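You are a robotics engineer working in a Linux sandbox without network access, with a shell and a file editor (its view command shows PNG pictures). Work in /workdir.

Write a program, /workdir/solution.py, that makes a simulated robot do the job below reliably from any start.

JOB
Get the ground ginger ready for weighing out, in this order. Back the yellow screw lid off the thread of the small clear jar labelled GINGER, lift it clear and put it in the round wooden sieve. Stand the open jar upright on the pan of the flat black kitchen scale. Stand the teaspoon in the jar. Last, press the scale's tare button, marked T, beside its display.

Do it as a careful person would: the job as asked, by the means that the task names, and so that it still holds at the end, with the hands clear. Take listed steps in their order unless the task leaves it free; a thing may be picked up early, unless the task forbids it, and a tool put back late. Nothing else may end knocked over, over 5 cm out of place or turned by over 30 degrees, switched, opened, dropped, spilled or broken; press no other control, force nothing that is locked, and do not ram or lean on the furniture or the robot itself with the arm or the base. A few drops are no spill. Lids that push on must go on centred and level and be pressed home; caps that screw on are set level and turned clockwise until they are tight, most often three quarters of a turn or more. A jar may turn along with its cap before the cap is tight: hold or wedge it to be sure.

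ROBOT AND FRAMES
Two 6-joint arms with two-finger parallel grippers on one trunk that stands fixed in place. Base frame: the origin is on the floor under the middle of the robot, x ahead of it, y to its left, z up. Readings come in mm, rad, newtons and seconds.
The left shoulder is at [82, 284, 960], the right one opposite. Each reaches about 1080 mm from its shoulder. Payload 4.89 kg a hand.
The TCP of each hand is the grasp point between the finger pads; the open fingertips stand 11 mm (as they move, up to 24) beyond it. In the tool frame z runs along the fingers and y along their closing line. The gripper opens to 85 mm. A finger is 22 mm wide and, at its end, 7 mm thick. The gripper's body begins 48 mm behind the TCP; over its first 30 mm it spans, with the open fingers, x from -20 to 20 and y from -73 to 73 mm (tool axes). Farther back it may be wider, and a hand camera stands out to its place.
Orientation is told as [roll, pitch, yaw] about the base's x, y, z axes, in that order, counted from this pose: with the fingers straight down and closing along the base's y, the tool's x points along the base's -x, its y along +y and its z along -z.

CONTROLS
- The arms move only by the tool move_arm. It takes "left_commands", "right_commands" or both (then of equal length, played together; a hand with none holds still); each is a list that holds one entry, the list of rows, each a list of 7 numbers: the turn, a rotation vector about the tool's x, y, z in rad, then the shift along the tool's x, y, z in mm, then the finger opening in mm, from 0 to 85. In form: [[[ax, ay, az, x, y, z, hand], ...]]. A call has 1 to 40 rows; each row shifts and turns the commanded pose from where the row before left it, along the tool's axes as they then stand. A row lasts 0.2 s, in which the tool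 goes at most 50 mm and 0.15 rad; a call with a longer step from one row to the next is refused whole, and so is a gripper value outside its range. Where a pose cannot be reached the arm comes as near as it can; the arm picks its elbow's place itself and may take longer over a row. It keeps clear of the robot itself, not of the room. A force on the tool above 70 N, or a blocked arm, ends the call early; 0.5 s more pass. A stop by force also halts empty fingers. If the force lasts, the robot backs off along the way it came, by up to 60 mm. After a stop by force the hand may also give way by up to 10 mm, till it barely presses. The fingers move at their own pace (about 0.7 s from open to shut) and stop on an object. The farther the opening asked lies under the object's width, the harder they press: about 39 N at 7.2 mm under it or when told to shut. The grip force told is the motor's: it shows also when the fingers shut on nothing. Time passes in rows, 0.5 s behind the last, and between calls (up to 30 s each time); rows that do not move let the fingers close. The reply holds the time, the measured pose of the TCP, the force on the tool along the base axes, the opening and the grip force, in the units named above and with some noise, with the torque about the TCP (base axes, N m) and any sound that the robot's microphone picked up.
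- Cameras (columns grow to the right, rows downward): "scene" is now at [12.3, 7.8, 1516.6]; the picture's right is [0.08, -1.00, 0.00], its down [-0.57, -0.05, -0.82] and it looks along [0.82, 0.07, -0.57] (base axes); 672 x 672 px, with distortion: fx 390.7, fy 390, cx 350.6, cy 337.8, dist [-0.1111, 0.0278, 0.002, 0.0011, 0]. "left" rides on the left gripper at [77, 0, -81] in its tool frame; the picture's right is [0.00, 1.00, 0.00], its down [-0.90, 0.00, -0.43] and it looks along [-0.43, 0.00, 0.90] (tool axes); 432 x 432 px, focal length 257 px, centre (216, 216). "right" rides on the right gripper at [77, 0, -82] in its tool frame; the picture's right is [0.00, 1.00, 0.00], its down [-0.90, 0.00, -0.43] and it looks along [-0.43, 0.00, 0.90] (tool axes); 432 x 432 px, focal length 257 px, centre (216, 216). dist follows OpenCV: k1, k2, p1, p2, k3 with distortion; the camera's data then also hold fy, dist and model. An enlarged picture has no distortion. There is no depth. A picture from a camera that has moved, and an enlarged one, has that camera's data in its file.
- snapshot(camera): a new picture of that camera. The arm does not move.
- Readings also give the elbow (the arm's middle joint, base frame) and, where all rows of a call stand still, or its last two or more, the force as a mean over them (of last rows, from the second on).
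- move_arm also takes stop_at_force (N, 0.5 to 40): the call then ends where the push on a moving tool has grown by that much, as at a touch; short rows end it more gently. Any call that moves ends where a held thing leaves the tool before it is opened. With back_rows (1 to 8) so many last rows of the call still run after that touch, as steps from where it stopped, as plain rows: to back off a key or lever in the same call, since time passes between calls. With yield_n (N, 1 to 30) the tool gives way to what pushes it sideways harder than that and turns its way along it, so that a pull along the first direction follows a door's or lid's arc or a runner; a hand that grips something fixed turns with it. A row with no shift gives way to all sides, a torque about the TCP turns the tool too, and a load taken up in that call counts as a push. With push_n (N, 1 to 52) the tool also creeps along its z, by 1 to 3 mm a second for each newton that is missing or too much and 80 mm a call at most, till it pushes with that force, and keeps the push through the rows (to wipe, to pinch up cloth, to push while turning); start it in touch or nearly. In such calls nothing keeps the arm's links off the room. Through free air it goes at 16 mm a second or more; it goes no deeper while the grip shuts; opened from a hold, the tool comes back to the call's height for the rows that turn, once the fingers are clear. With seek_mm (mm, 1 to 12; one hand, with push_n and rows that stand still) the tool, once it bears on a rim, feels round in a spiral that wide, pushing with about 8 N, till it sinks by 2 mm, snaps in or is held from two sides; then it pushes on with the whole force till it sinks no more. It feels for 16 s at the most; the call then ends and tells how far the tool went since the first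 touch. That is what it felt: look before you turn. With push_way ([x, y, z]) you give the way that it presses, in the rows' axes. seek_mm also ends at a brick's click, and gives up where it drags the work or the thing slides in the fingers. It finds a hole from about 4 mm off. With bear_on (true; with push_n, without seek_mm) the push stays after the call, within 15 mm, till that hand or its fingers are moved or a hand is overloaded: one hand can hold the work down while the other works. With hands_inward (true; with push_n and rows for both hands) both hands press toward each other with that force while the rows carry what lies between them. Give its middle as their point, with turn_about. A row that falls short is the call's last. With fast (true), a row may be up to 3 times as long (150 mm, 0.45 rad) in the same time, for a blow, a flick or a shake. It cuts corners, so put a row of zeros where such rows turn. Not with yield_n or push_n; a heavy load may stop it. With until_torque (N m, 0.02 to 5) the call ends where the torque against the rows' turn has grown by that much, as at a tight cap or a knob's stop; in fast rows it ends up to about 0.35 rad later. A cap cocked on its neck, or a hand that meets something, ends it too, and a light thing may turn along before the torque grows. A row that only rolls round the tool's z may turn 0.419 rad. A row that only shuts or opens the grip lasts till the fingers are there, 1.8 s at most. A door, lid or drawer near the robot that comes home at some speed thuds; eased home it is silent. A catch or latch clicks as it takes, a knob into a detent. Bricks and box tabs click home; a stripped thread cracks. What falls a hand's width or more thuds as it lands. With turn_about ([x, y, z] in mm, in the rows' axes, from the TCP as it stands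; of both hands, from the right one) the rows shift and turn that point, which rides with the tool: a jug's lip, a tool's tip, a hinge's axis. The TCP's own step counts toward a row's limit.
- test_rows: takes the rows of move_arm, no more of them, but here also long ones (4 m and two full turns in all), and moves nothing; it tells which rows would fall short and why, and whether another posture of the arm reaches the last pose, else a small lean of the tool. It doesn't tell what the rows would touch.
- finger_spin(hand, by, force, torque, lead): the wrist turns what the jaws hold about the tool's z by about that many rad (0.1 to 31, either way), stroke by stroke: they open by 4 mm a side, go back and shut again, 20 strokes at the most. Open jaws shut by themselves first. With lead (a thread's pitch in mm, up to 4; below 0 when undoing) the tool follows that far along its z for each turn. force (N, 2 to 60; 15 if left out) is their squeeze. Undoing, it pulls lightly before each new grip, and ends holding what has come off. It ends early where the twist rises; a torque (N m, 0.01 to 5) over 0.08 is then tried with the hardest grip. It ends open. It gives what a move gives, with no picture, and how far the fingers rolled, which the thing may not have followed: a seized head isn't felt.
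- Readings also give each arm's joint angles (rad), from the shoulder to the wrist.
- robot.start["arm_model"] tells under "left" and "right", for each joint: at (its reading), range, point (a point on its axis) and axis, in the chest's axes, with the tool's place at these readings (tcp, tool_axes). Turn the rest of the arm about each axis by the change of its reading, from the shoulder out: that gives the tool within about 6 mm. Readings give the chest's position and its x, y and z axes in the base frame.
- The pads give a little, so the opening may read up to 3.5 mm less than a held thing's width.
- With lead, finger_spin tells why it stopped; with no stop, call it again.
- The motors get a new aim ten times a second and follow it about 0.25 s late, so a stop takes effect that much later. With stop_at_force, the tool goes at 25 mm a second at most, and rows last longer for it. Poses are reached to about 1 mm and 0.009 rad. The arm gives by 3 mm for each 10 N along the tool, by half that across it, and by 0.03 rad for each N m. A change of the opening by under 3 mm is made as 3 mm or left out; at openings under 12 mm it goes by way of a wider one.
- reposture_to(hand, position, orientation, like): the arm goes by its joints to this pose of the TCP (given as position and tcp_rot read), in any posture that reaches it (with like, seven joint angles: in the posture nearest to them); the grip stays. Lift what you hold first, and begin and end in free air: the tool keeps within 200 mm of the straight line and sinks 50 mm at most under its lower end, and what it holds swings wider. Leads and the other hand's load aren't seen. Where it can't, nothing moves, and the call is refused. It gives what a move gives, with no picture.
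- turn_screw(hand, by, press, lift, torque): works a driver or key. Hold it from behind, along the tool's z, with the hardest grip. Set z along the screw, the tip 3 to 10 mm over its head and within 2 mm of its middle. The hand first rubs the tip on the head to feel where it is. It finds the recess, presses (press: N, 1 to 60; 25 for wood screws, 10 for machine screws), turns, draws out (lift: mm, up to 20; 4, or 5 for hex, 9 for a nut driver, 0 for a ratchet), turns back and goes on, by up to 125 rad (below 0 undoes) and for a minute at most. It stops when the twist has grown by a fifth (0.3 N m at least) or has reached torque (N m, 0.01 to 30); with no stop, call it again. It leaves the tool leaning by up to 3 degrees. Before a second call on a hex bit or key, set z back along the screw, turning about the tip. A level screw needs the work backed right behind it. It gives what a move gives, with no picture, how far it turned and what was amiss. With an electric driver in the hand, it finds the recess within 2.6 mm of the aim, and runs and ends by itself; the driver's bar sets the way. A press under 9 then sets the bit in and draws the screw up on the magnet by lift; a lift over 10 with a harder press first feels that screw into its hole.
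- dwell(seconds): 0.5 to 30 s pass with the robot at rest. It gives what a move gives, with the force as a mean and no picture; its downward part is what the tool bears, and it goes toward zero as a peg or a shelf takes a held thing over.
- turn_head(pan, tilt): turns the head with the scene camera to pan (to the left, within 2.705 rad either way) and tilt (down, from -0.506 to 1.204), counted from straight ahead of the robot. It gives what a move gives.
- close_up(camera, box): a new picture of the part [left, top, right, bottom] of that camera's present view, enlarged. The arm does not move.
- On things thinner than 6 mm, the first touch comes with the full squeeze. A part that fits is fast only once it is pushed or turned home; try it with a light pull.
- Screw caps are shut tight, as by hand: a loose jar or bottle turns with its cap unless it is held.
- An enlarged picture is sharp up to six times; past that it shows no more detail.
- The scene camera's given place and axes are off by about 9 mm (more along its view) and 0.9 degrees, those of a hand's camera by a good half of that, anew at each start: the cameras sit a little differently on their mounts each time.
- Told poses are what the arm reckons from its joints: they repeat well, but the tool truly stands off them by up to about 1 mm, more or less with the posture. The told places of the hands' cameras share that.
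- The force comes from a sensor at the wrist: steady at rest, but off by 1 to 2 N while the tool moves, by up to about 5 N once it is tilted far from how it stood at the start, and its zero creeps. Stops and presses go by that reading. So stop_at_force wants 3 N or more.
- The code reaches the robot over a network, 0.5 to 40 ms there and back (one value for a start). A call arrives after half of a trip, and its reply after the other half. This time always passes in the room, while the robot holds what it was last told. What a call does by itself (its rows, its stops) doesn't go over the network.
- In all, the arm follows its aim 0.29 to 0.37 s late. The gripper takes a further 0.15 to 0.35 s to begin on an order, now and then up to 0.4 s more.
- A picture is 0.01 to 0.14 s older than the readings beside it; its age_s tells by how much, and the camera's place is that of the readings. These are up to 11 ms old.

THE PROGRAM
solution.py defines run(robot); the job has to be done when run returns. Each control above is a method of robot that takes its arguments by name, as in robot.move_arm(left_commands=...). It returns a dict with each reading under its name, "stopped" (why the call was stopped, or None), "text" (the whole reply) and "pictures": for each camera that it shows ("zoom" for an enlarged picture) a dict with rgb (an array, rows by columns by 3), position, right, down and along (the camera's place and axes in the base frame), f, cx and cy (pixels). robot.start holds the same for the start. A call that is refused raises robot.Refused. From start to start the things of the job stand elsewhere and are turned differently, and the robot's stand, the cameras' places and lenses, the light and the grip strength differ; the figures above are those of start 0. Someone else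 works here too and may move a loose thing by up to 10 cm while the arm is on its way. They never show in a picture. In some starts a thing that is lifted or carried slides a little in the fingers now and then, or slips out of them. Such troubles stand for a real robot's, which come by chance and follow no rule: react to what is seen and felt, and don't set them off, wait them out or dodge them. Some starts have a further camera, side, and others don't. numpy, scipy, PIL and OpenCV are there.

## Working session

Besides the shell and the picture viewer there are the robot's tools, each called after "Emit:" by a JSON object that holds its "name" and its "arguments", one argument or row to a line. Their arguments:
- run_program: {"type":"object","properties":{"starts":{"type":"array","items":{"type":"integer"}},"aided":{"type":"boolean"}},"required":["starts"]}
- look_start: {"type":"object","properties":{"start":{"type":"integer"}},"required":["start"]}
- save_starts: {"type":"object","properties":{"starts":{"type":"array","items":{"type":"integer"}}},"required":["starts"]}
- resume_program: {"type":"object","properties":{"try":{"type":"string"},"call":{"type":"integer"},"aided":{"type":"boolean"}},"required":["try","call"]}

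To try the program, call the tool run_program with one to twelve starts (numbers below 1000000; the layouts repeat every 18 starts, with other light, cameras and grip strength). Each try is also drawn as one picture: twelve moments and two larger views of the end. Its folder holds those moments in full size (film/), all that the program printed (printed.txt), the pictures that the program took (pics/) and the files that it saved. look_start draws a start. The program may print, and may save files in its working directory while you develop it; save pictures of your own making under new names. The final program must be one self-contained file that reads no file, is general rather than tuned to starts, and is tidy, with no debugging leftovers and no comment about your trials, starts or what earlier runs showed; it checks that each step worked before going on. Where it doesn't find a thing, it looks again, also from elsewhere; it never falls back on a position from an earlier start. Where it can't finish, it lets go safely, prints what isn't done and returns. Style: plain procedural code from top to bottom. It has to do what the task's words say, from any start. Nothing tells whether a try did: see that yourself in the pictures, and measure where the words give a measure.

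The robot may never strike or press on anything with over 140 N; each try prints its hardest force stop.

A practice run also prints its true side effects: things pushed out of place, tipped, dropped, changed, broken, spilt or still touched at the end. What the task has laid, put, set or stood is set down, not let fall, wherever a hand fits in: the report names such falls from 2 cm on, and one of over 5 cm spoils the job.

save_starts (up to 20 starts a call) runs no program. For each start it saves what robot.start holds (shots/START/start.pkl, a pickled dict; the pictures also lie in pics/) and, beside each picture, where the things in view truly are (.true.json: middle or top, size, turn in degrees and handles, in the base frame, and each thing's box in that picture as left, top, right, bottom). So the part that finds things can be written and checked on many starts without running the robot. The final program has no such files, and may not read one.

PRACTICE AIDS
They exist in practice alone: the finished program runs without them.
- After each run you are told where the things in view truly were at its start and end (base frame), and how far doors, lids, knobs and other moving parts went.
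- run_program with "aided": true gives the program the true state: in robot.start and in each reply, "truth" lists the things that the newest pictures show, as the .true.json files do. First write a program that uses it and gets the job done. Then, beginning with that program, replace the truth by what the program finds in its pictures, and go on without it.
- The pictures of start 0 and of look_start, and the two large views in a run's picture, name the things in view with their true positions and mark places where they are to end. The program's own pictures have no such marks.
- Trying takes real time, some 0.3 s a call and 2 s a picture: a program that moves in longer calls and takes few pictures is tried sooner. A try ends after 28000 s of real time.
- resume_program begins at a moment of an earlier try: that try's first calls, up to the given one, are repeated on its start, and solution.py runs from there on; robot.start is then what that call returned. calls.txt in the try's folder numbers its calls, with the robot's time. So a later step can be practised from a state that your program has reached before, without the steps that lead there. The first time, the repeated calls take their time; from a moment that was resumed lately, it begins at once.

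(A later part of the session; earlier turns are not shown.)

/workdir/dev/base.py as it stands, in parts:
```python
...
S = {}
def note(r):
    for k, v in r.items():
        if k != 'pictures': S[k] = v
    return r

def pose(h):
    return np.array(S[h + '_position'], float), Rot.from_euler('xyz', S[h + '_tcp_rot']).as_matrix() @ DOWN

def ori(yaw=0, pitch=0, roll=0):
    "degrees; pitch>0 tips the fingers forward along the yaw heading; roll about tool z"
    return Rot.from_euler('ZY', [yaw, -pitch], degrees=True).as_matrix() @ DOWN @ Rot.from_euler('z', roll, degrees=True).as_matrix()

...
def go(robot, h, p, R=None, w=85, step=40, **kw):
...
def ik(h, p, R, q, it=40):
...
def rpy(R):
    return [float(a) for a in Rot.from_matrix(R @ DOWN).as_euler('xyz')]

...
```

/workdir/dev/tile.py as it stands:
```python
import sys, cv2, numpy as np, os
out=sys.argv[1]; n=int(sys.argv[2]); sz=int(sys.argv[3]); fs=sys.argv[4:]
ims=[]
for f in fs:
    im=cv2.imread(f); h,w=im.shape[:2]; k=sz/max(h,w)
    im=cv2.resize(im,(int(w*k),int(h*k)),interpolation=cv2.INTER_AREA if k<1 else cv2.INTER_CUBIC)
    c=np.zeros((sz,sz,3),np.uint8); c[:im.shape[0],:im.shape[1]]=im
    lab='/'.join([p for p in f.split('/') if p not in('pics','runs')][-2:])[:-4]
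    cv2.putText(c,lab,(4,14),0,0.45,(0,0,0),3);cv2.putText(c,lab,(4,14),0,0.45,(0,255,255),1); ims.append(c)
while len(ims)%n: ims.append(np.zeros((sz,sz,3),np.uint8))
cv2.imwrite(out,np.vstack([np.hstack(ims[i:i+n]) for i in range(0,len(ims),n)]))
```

```bash
cd /workdir; head -36 runs/007_start13/printed.txt | grep -v ginger| cut -c1-200; P=runs/007_start13/pics; python3 dev/tile.py dev/t.png 5 380 $(ls $P/*.png | grep -v 000_ | tail -16 | sed -n '1,5p;9p;11,13p;15,16p' | head -10)
```

```text
go left [ 700  250 1150] err [-1.2  0.1  0.4] [0.    0.002 0.   ] None [] F [0.1, -0.4, -0.3] w 85.1 t 97.1 wall 2.0
    {'name': 'teaspoon', 'centre': [751.0, 301.0, 907.0], 'yaw': -67.0, 'tilt': 0, 'foot_top_z': [900.0, 914.0]}
go left [ 740  280 1100] err [ 0.2 -0.3  0.4] [-0.004 -0.     0.   ] None [] F [-1.0, -0.7, 0.0] w 30.1 t 99.6 wall 1.7
go left [ 734.4  340.1 1025.9] err [-0.2  0.4 -0. ] [ 0.002  0.004 -0.003] None [] F [-0.2, 0.2, 0.4] w 30.1 t 101.8 wall 1.4
    {'name': 'teaspoon', 'centre': [751.0, 301.0, 907.0], 'yaw': -67.0, 'tilt': 0, 'foot_top_z': [900.0, 914.0]}
go left [734.4 340.1 965.9] err [0.  0.1 0.3] [-0.     0.002 -0.003] None [] F [-0.4, 0.1, 0.1] w 30.1 t 102.9 wall 0.9
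    {'name': 'teaspoon', 'centre': [773.0, 267.0, 907.0], 'yaw': -65.0, 'tilt': 0, 'foot_top_z': [900.0, 915.0]}
go left [755.  305.5 955.9] err [-0.5 -0.5 -0.3] [-0.001 -0.     0.003] None [] F [-0.8, 0.0, -0.4] w 30.1 t 104.1 wall 1.5
    {'name': 'teaspoon', 'centre': [783.0, 250.0, 907.0], 'yaw': -64.0, 'tilt': 0, 'foot_top_z': [900.0, 914.0]}
go left [764.4 288.2 945.9] err [ 0.4  0.1 -0.6] [-0.003 -0.001  0.001] None [] F [-0.5, 0.6, 0.1] w 30.1 t 105.0 wall 0.9
    {'name': 'teaspoon', 'centre': [783.0, 250.0, 907.0], 'yaw': -64.0, 'tilt': 0, 'foot_top_z': [900.0, 914.0]}
go left [764.4 288.2 935.9] err [0.2 0.1 1.4] [ 0.008 -0.    -0.001] None [] F [-0.1, -0.3, 0.1] w 30.1 t 105.9 wall 1.1
    {'name': 'teaspoon', 'centre': [783.0, 250.0, 907.0], 'yaw': -64.0, 'tilt': 0, 'foot_top_z': [900.0, 914.0]}
go left [764.4 288.2 919.9] err [0.1 0.2 5.4] [-0.003 -0.     0.001] stopped in row 9 (left hand): the force on the tool changed by as much as was asked; the commanded pose now lies on the row's line,
go left [764.5 288.4 926.8] err [ 0.   0.  -0.4] [-0.003 -0.     0.001] None [] F [-0.9, 0.8, 0.2] w 30.1 t 109.0 wall 1.8
    left [764.5, 288.4, 926.4] [0.002, 0.436, 2.021] F [-0.9, 1.1, 0.5] T [-0.12, -0.11, 0.01] w 8.3 g 44.2 None
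    {'name': 'teaspoon', 'centre': [783.0, 250.0, 907.0], 'yaw': -64.0, 'tilt': 0, 'foot_top_z': [900.0, 914.0]}
go left [764.5 288.4 975.3] err [-0.3 -0.2  0.7] [ 0.002 -0.001 -0.005] None [] F [-0.9, -0.4, 0.0] w 8.3 t 112.0 wall 2.5
    {'name': 'teaspoon', 'centre': [784.0, 250.0, 957.0], 'yaw': -63.0, 'tilt': 0, 'foot_top_z': [949.0, 964.0]}
go left [ 740  200 1080] err [-0.2 -0.1  0. ] [-0.002 -0.003 -0.   ] None [] F [-1.1, 0.0, -0.9] w 8.3 t 115.0 wall 4.4
go left [ 740   80 1160] err [-0.5 -0.3 -0.5] [-0.002 -0.004  0.002] None [] F [-1.1, 0.7, 0.3] w 8.3 t 118.1 wall 4.0
    {'name': 'teaspoon', 'centre': [756.0, 68.0, 1117.0], 'yaw': -42.0, 'tilt': 90, 'foot_top_z': [1048.0, 1187.0]}
go left [ 752.9  -39.4 1143. ] err [-0.3  0.   0. ] [ 0.003 -0.001 -0.003] None [] F [-1.3, 1.0, 0.5] w 8.3 t 119.7 wall 1.9
    {'name': 'teaspoon', 'centre': [768.0, -51.0, 1101.0], 'yaw': -101.0, 'tilt': 90, 'foot_top_z': [1031.0, 1171.0]}
go left [ 752.9  -39.4 1103. ] err [0.1 0.1 0.1] [ 0.003 -0.001 -0.003] None [] F [-1.5, 1.2, 0.5] w 8.3 t 122.6 wall 3.1
    {'name': 'teaspoon', 'centre': [769.0, -51.0, 1061.0], 'yaw': -103.0, 'tilt': 90, 'foot_top_z': [991.0, 1131.0]}
go left [ 752.9  -39.4 1088. ] err [-0.   0.  -0.3] [-0.001  0.003  0.005] None [] F [-1.7, 0.1, 0.3] w 8.3 t 124.1 wall 1.6
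    {'name': 'teaspoon', 'centre': [769.0, -51.0, 1046.0], 'yaw': 2.0, 'tilt': 90, 'foot_top_z': [976.0, 1115.0]}
go left [ 752.9  -39.4 1073. ] err [0.1 0.1 0.6] [-0.001  0.001  0.005] None [] F [-1.5, 0.4, 0.4] w 8.3 t 125.6 wall 2.2
    {'name': 'teaspoon', 'centre': [769.0, -51.0, 1031.0], 'yaw': -8.0, 'tilt': 90, 'foot_top_z': [962.0, 1101.0]}
```

View /workdir/dev/t.png

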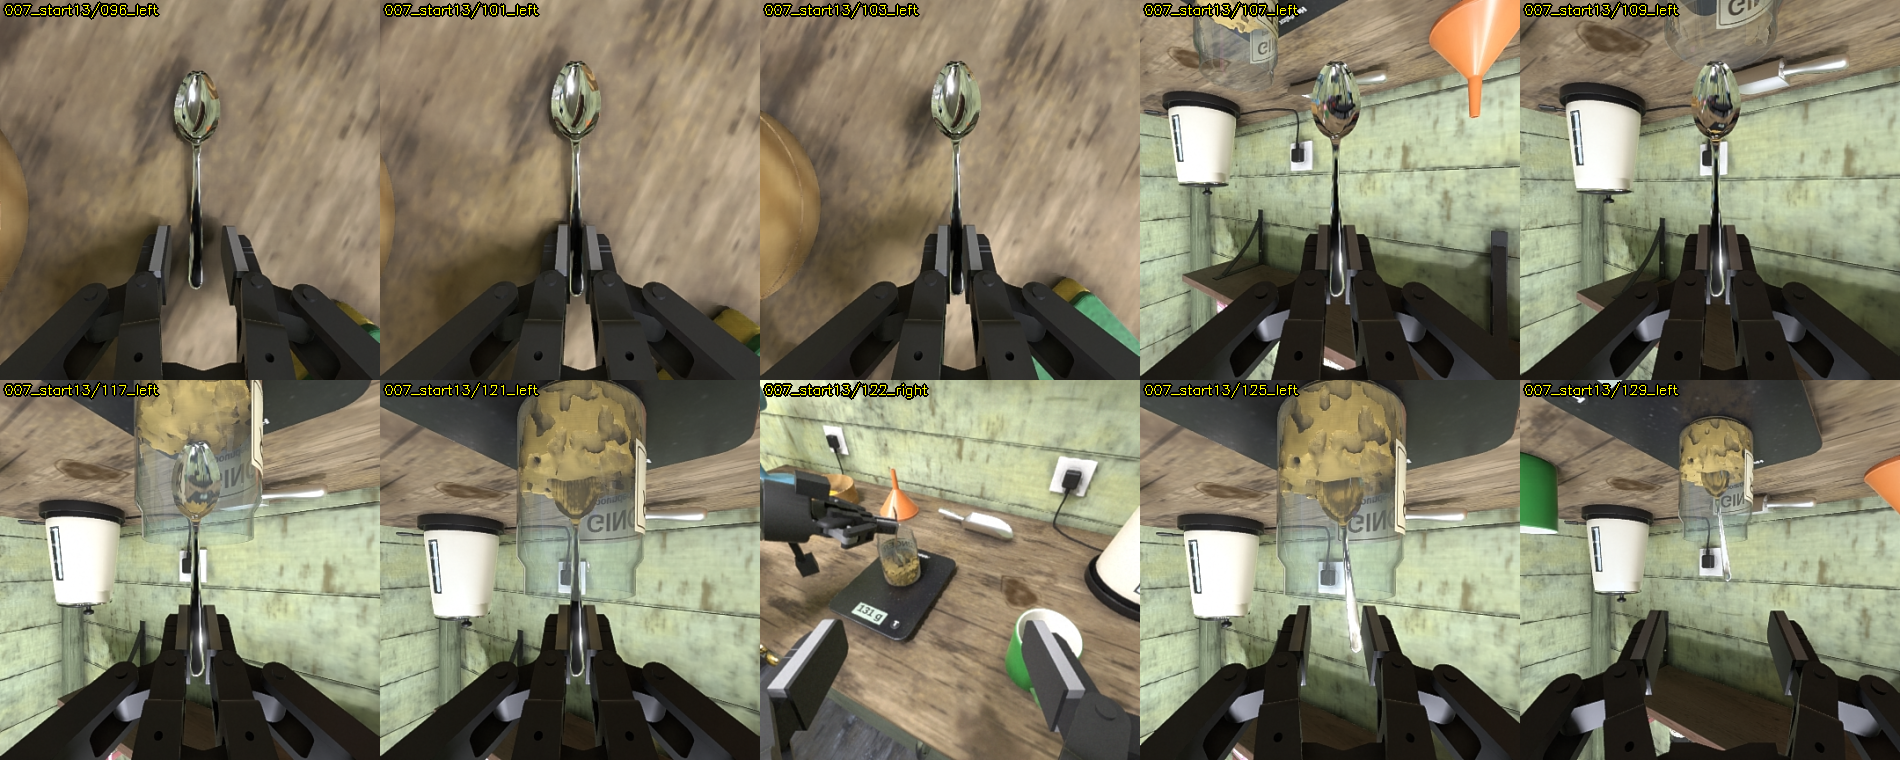

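```bash
cd /workdir; cat dev/base.py > solution.py; cat >> solution.py <<'E'

import pickle
def run(robot):
    note(robot.start); S['model'] = robot.start['arm_model']
    log = []
    def snap(h, tag, box=None):
        r = note(robot.snapshot(camera=h) if box is None else robot.close_up(camera=h, box=box))
        log.append(dict(tag=tag, hand=h, pic=r['pictures'][h if box is None else 'zoom'], pose=pose(h), width=S[h+'_width'], truth=r['truth']))
    go(robot, 'left', [600, 340, 1230], ori(15))
    snap('left', 'A')
    p, R = np.array([570., -260, 1220]), ori(10, 45, 180)
    q = ik('right', p, R, [0.2,0.0,0,1.5,-0.5,-1.57,0.0])
    r = note(robot.reposture_to(hand='right', position=p.tolist(), orientation=rpy(R), like=q.tolist()))
    snap('right', 'E')
    go(robot, 'right', [700, -120, 1150], ori(40, 45, 180+50))
    snap('right', 'F')
    go(robot, 'right', [600, -40, 1170], ori(35, 60, 180-15))
    snap('right', 'G')
    go(robot, 'right', [520, -300, 1200], ori(10, 60, 180))
    go(robot, 'left', [690, 260, 1190], ori(-75, 0))
    snap('left', 'B')
    go(robot, 'left', [700, 130, 1150], ori(-170, -25))
    snap('left', 'C')
    go(robot, 'left', [830, 330, 1160], ori(-165, -35))
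    snap('left', 'D')
    pickle.dump(log, open('log.pkl', 'wb'))
E
```

```text
(no output)
```

Emit:
{"name": "run_program", "arguments": {
  "starts": [0,4,8],
  "aided": true
}}

```text
start 0: the program ran to its end; ended at 21 s after 15 calls; force stops 0; side effects: none; picture: runs/008_start0/film.png
truly, at the start (base frame, mm): ginger jar middle [836.0, 183.0, 950.0], turned 94.0 degrees; screw lid of the ginger jar middle [836.0, 183.0, 996.0], turned 94.0 degrees; drum sieve middle [1017.0, 248.0, 931.0], turned 97.0 degrees; kitchen scale pan top [818.0, -150.0, 918.0], turned -90.0 degrees; teaspoon middle [659.0, 26.0, 907.0], turned 148.0 degrees; kitchen scale tare button middle [714.0, -205.0, 919.0], slid to -0.0 (shut 0.0, open 2.0); batch card middle [700.0, 420.0, 901.0], turned -88.0 degrees; sponge middle [700.0, 230.0, 916.0]; ink pad middle [684.0, 610.0, 906.0], turned 0.0 degrees; rubber stamp middle [870.0, 370.0, 939.0], turned -80.0 degrees
truly, at the end (base frame, mm): ginger jar middle [836.0, 183.0, 950.0], turned 94.0 degrees; screw lid of the ginger jar middle [836.0, 183.0, 996.0], turned 94.0 degrees; drum sieve middle [1017.0, 248.0, 931.0], turned 97.0 degrees; kitchen scale pan top [818.0, -150.0, 918.0], turned -90.0 degrees; teaspoon middle [659.0, 26.0, 907.0], turned 148.0 degrees; kitchen scale tare button middle [714.0, -205.0, 919.0], slid to -0.0 (shut 0.0, open 2.0); rubber stamp middle [870.0, 370.0, 939.0], turned -80.0 degrees; desk fan vanes middle [965.0, 563.0, 1165.0], turned to 0.0 degrees (shut 0.0, open 180.0); sponge middle [700.0, 230.0, 916.0]; batch card middle [700.0, 420.0, 901.0], turned -88.0 degrees; desk fan middle [1005.0, 548.0, 1099.0], turned -110.0 degrees; desk fan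 speed dial middle [939.0, 572.0, 947.0], turned to 0.0 degrees (shut 0.0, open 120.0); mug middle [730.0, -430.0, 947.0], turned -160.0 degrees; desk fan plug middle [1188.0, 360.0, 1030.0], turned -90.0 degrees; lid of the ink pad middle [756.0, 610.0, 905.0], turned to 180.0 degrees (shut 0.0, open 180.0); top drawer middle [835.0, 400.0, 779.0], slid to 0.0 (shut 0.0, open 455.0)
truly, parts that move: kitchen scale tare button slides from 0 (shut) to 2 (open) mm: -0 at the start, -0 to -0 on the way, -0 at the end; desk fan vanes turns from 0 (shut) to 180 (open) degrees: 0 at the start, 0 to 0 on the way, 0 at the end; desk fan speed dial turns from 0 (shut) to 120 (open) degrees: 0 at the start, 0 to 0 on the way, 0 at the end; lid of the ink pad turns from 0 (shut) to 180 (open) degrees: 180 at the start, 180 to 180 on the way, 180 at the end; top drawer slides from 0 (shut) to 455 (open) mm: 0 at the start, 0 to 0 on the way, 0 at the end
go left [ 600  340 1230] err [-0.1 -0.7  0.2] [-0.003  0.002  0.005] None [] F [-0.4, -0.1, 0.3] w 85.2 t 1.3 wall 1.6
go right [ 700 -120 1150] err [ 0.4 -0.6  0.5] [-0.005  0.     0.002] None [] F [0.9, 0.7, -0.7] w 85.2 t 7.4 wall 1.8
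go right [ 600  -40 1170] err [-0.2 -0.5 -0.6] [-0.004  0.002  0.   ] None [] F [1.1, 0.2, -1.9] w 85.2 t 9.8 wall 2.3
go right [ 520 -300 1200] err [ 0.9  0.2 -0.4] [ 0.007  0.002 -0.001] None [] F [0.8, 1.7, -1.9] w 85.2 t 11.9 wall 1.9
go left [ 690  260 1190] err [-0.2  0.2  0. ] [-0.002 -0.     0.004] None [] F [-0.1, -0.1, 0.9] w 85.2 t 15.1 wall 3.7
go left [ 700  130 1150] err [0.2 0.1 0.2] [ 0.001 -0.001 -0.002] None [] F [0.6, -0.2, -0.1] w 85.2 t 18.6 wall 3.4
go left [ 830  330 1160] err [-0.2 -0.9 -0.2] [-0.001  0.    -0.001] None [] F [0.2, -0.3, 0.4] w 85.2 t 21.4 wall 2.7

start 4: the program ran to its end; ended at 22 s after 15 calls; force stops 0; side effects: none; picture: runs/008_start4/film.png
truly, at the start (base frame, mm): ginger jar middle [843.0, 136.0, 950.0], turned 70.0 degrees; screw lid of the ginger jar middle [843.0, 136.0, 996.0], turned 70.0 degrees; drum sieve middle [930.0, 330.0, 931.0], turned 0.0 degrees; kitchen scale pan top [768.0, -50.0, 918.0], turned -90.0 degrees; teaspoon middle [615.0, 138.0, 907.0], turned 74.0 degrees; phone stand middle [-1489.0, 1615.0, 895.0], turned 8.0 degrees; kitchen scale tare button middle [664.0, -105.0, 919.0], slid to -0.0 (shut 0.0, open 2.0)
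truly, at the end (base frame, mm): ginger jar middle [843.0, 136.0, 950.0], turned 70.0 degrees; screw lid of the ginger jar middle [843.0, 136.0, 996.0], turned 70.0 degrees; drum sieve middle [930.0, 330.0, 931.0], turned 0.0 degrees; kitchen scale pan top [768.0, -50.0, 918.0], turned -90.0 degrees; teaspoon middle [615.0, 138.0, 907.0], turned 74.0 degrees; phone stand middle [-1489.0, 1615.0, 895.0], turned 8.0 degrees; kitchen scale tare button middle [664.0, -105.0, 919.0], slid to -0.0 (shut 0.0, open 2.0); rubber stamp middle [820.0, 470.0, 939.0], turned -80.0 degrees; sponge middle [650.0, 330.0, 916.0]; mug middle [680.0, -330.0, 947.0], turned -160.0 degrees; desk fan vanes middle [915.0, 663.0, 1165.0], turned to 0.0 degrees (shut 0.0, open 180.0); desk fan plug middle [1138.0, 460.0, 1030.0], turned -90.0 degrees; funnel middle [1020.0, 130.0, 962.0], turned 20.0 degrees; batch card middle [650.0, 520.0, 901.0], turned -88.0 degrees; desk fan middle [955.0, 648.0, 1099.0], turned -110.0 degrees; root powder jar middle [1040.0, 200.0, 1460.0], turned -90.0 degrees
truly, parts that move: kitchen scale tare button slides from 0 (shut) to 2 (open) mm: -0 at the start, -0 to -0 on the way, -0 at the end; kettle lid turns from 0 (shut) to 82 (open) degrees: -0 at the start, -0 to -0 on the way, -0 at the end; desk fan vanes turns from 0 (shut) to 180 (open) degrees: 0 at the start, 0 to 0 on the way, 0 at the end
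go left [ 600  340 1230] err [-0.4  0.3 -0.2] [-0.002 -0.     0.005] None [] F [0.0, -0.2, -0.2] w 85.2 t 1.9 wall 1.9
go right [ 700 -120 1150] err [0.4 0.1 0.1] [ 0.    -0.006  0.002] None [] F [-0.4, 0.6, 0.0] w 85.2 t 8.2 wall 2.0
go right [ 600  -40 1170] err [0.3 0.5 0. ] [-0.007  0.005  0.002] None [] F [-0.5, -0.2, 0.8] w 85.2 t 10.7 wall 2.6
go right [ 520 -300 1200] err [0.8 0.6 0.2] [ 0.006 -0.    -0.002] None [] F [-0.8, 0.9, 1.3] w 85.2 t 12.8 wall 2.0
go left [ 690  260 1190] err [-0.7 -0.6  0.6] [0.004 0.002 0.007] None [] F [0.0, 0.0, -0.2] w 85.2 t 16.1 wall 4.3
go left [ 700  130 1150] err [0.3 0.  0.5] [-0.002  0.004 -0.004] None [] F [0.0, 0.2, -0.1] w 85.2 t 19.6 wall 3.5
go left [ 830  330 1160] err [0.2 0.  0.5] [-0.004 -0.004  0.003] None [] F [-0.3, 0.2, -1.2] w 85.2 t 21.5 wall 2.1

start 8: the program ran to its end; ended at 21 s after 15 calls; force stops 0; side effects: none; picture: runs/008_start8/film.png
truly, at the start (base frame, mm): ginger jar middle [850.0, 324.0, 950.0], turned 172.0 degrees; screw lid of the ginger jar middle [850.0, 324.0, 996.0], turned 172.0 degrees; drum sieve middle [1026.0, 302.0, 931.0], turned 5.0 degrees; kitchen scale pan top [768.0, -100.0, 918.0], turned -90.0 degrees; teaspoon middle [768.0, 91.0, 907.0], turned -86.0 degrees; kitchen scale tare button middle [664.0, -155.0, 919.0], slid to -0.0 (shut 0.0, open 2.0); sponge middle [650.0, 280.0, 916.0]
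truly, at the end (base frame, mm): ginger jar middle [850.0, 324.0, 950.0], turned 172.0 degrees; screw lid of the ginger jar middle [850.0, 324.0, 996.0], turned 172.0 degrees; drum sieve middle [1026.0, 302.0, 931.0], turned 5.0 degrees; kitchen scale pan top [768.0, -100.0, 918.0], turned -90.0 degrees; teaspoon middle [768.0, 91.0, 907.0], turned -86.0 degrees; kitchen scale tare button middle [664.0, -155.0, 919.0], slid to -0.0 (shut 0.0, open 2.0); rubber stamp middle [820.0, 420.0, 939.0], turned -80.0 degrees; desk fan vanes middle [915.0, 613.0, 1165.0], turned to 0.0 degrees (shut 0.0, open 180.0); sponge middle [650.0, 280.0, 916.0]; mug middle [680.0, -380.0, 947.0], turned -160.0 degrees; desk fan middle [955.0, 598.0, 1099.0], turned -110.0 degrees; desk fan plug middle [1138.0, 410.0, 1030.0], turned -90.0 degrees; batch card middle [650.0, 470.0, 901.0], turned -88.0 degrees; desk fan speed dial middle [889.0, 622.0, 947.0], turned to 0.0 degrees (shut 0.0, open 120.0); desk fan cord middle [1095.0, 464.0, 921.0]; funnel middle [1020.0, 80.0, 962.0], turned 20.0 degrees
truly, parts that move: kitchen scale tare button slides from 0 (shut) to 2 (open) mm: -0 at the start, -0 to -0 on the way, -0 at the end; desk fan vanes turns from 0 (shut) to 180 (open) degrees: 0 at the start, 0 to 0 on the way, 0 at the end; desk fan speed dial turns from 0 (shut) to 120 (open) degrees: 0 at the start, 0 to 0 on the way, 0 at the end
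go left [ 600  340 1230] err [-0.3  0.2 -0.3] [ 0.     0.002 -0.   ] None [] F [0.1, -0.1, 0.4] w 85.3 t 1.9 wall 1.8
go right [ 700 -120 1150] err [0.4 0.3 0. ] [-0.002 -0.003  0.001] None [] F [-0.7, 0.4, 0.6] w 85.3 t 8.1 wall 1.8
go right [ 600  -40 1170] err [-0.6 -0.5  0. ] [0.001 0.003 0.002] None [] F [-0.8, 1.0, 1.0] w 85.3 t 10.6 wall 2.4
go right [ 520 -300 1200] err [-0.6 -0.2  0.3] [ 0.001  0.006 -0.002] None [] F [-0.2, 0.8, 0.3] w 85.3 t 12.7 wall 2.1
go left [ 690  260 1190] err [-0.1 -0.2  1. ] [ 0.002  0.003 -0.002] None [] F [-0.1, 0.2, 0.3] w 85.3 t 15.9 wall 3.3
go left [ 700  130 1150] err [ 0.7 -0.3  0.5] [-0.003 -0.    -0.   ] None [] F [0.7, 0.8, -1.1] w 85.3 t 19.4 wall 3.1
go left [ 830  330 1160] err [-0.5  0.8  0.2] [-0.001  0.    -0.005] None [] F [0.2, -0.2, -1.7] w 85.3 t 21.3 wall 1.7
```

```bash
cd /workdir; ls runs runs/008*; python3 dev/tile.py dev/t.png 7 285 $(ls runs/00[89]*/pics/*.png runs/010*/pics/*.png | grep -v 000_)
```

```text
runs:
002_start0
003_start0
004_start13
005_start13
006_start13
007_start13
008_start0
008_start4
008_start8

runs/008_start0:
calls.txt
film
film.png
log.pkl
pics
printed.txt
solution.py

runs/008_start4:
calls.txt
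film
film.png
log.pkl
pics
printed.txt
solution.py

runs/008_start8:
calls.txt
film
film.png
log.pkl
pics
printed.txt
solution.pyls: cannot access 'runs/010*/pics/*.png': No such file or directory
```

View /workdir/dev/t.png

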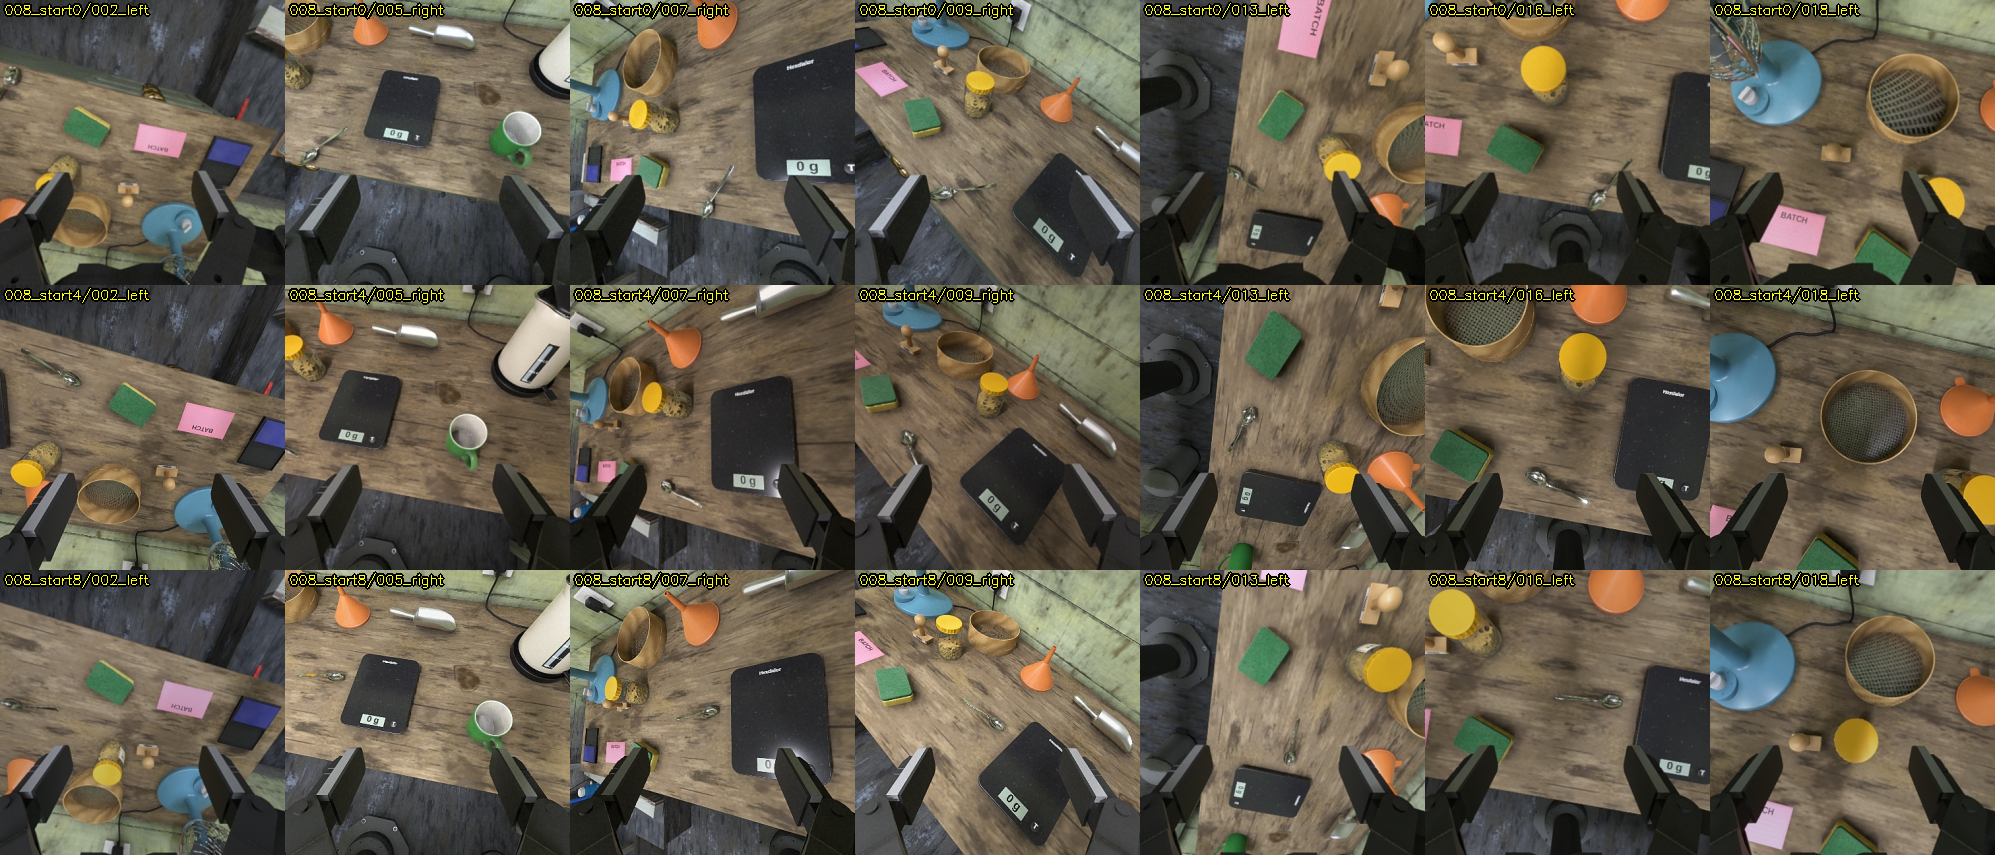

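```bash
cd /workdir; sed -i 's/\[830, 330, 1160\]/[800, 280, 1160]/' solution.py; cp solution.py dev/survey_collect.py
```

```text
(no output)
```

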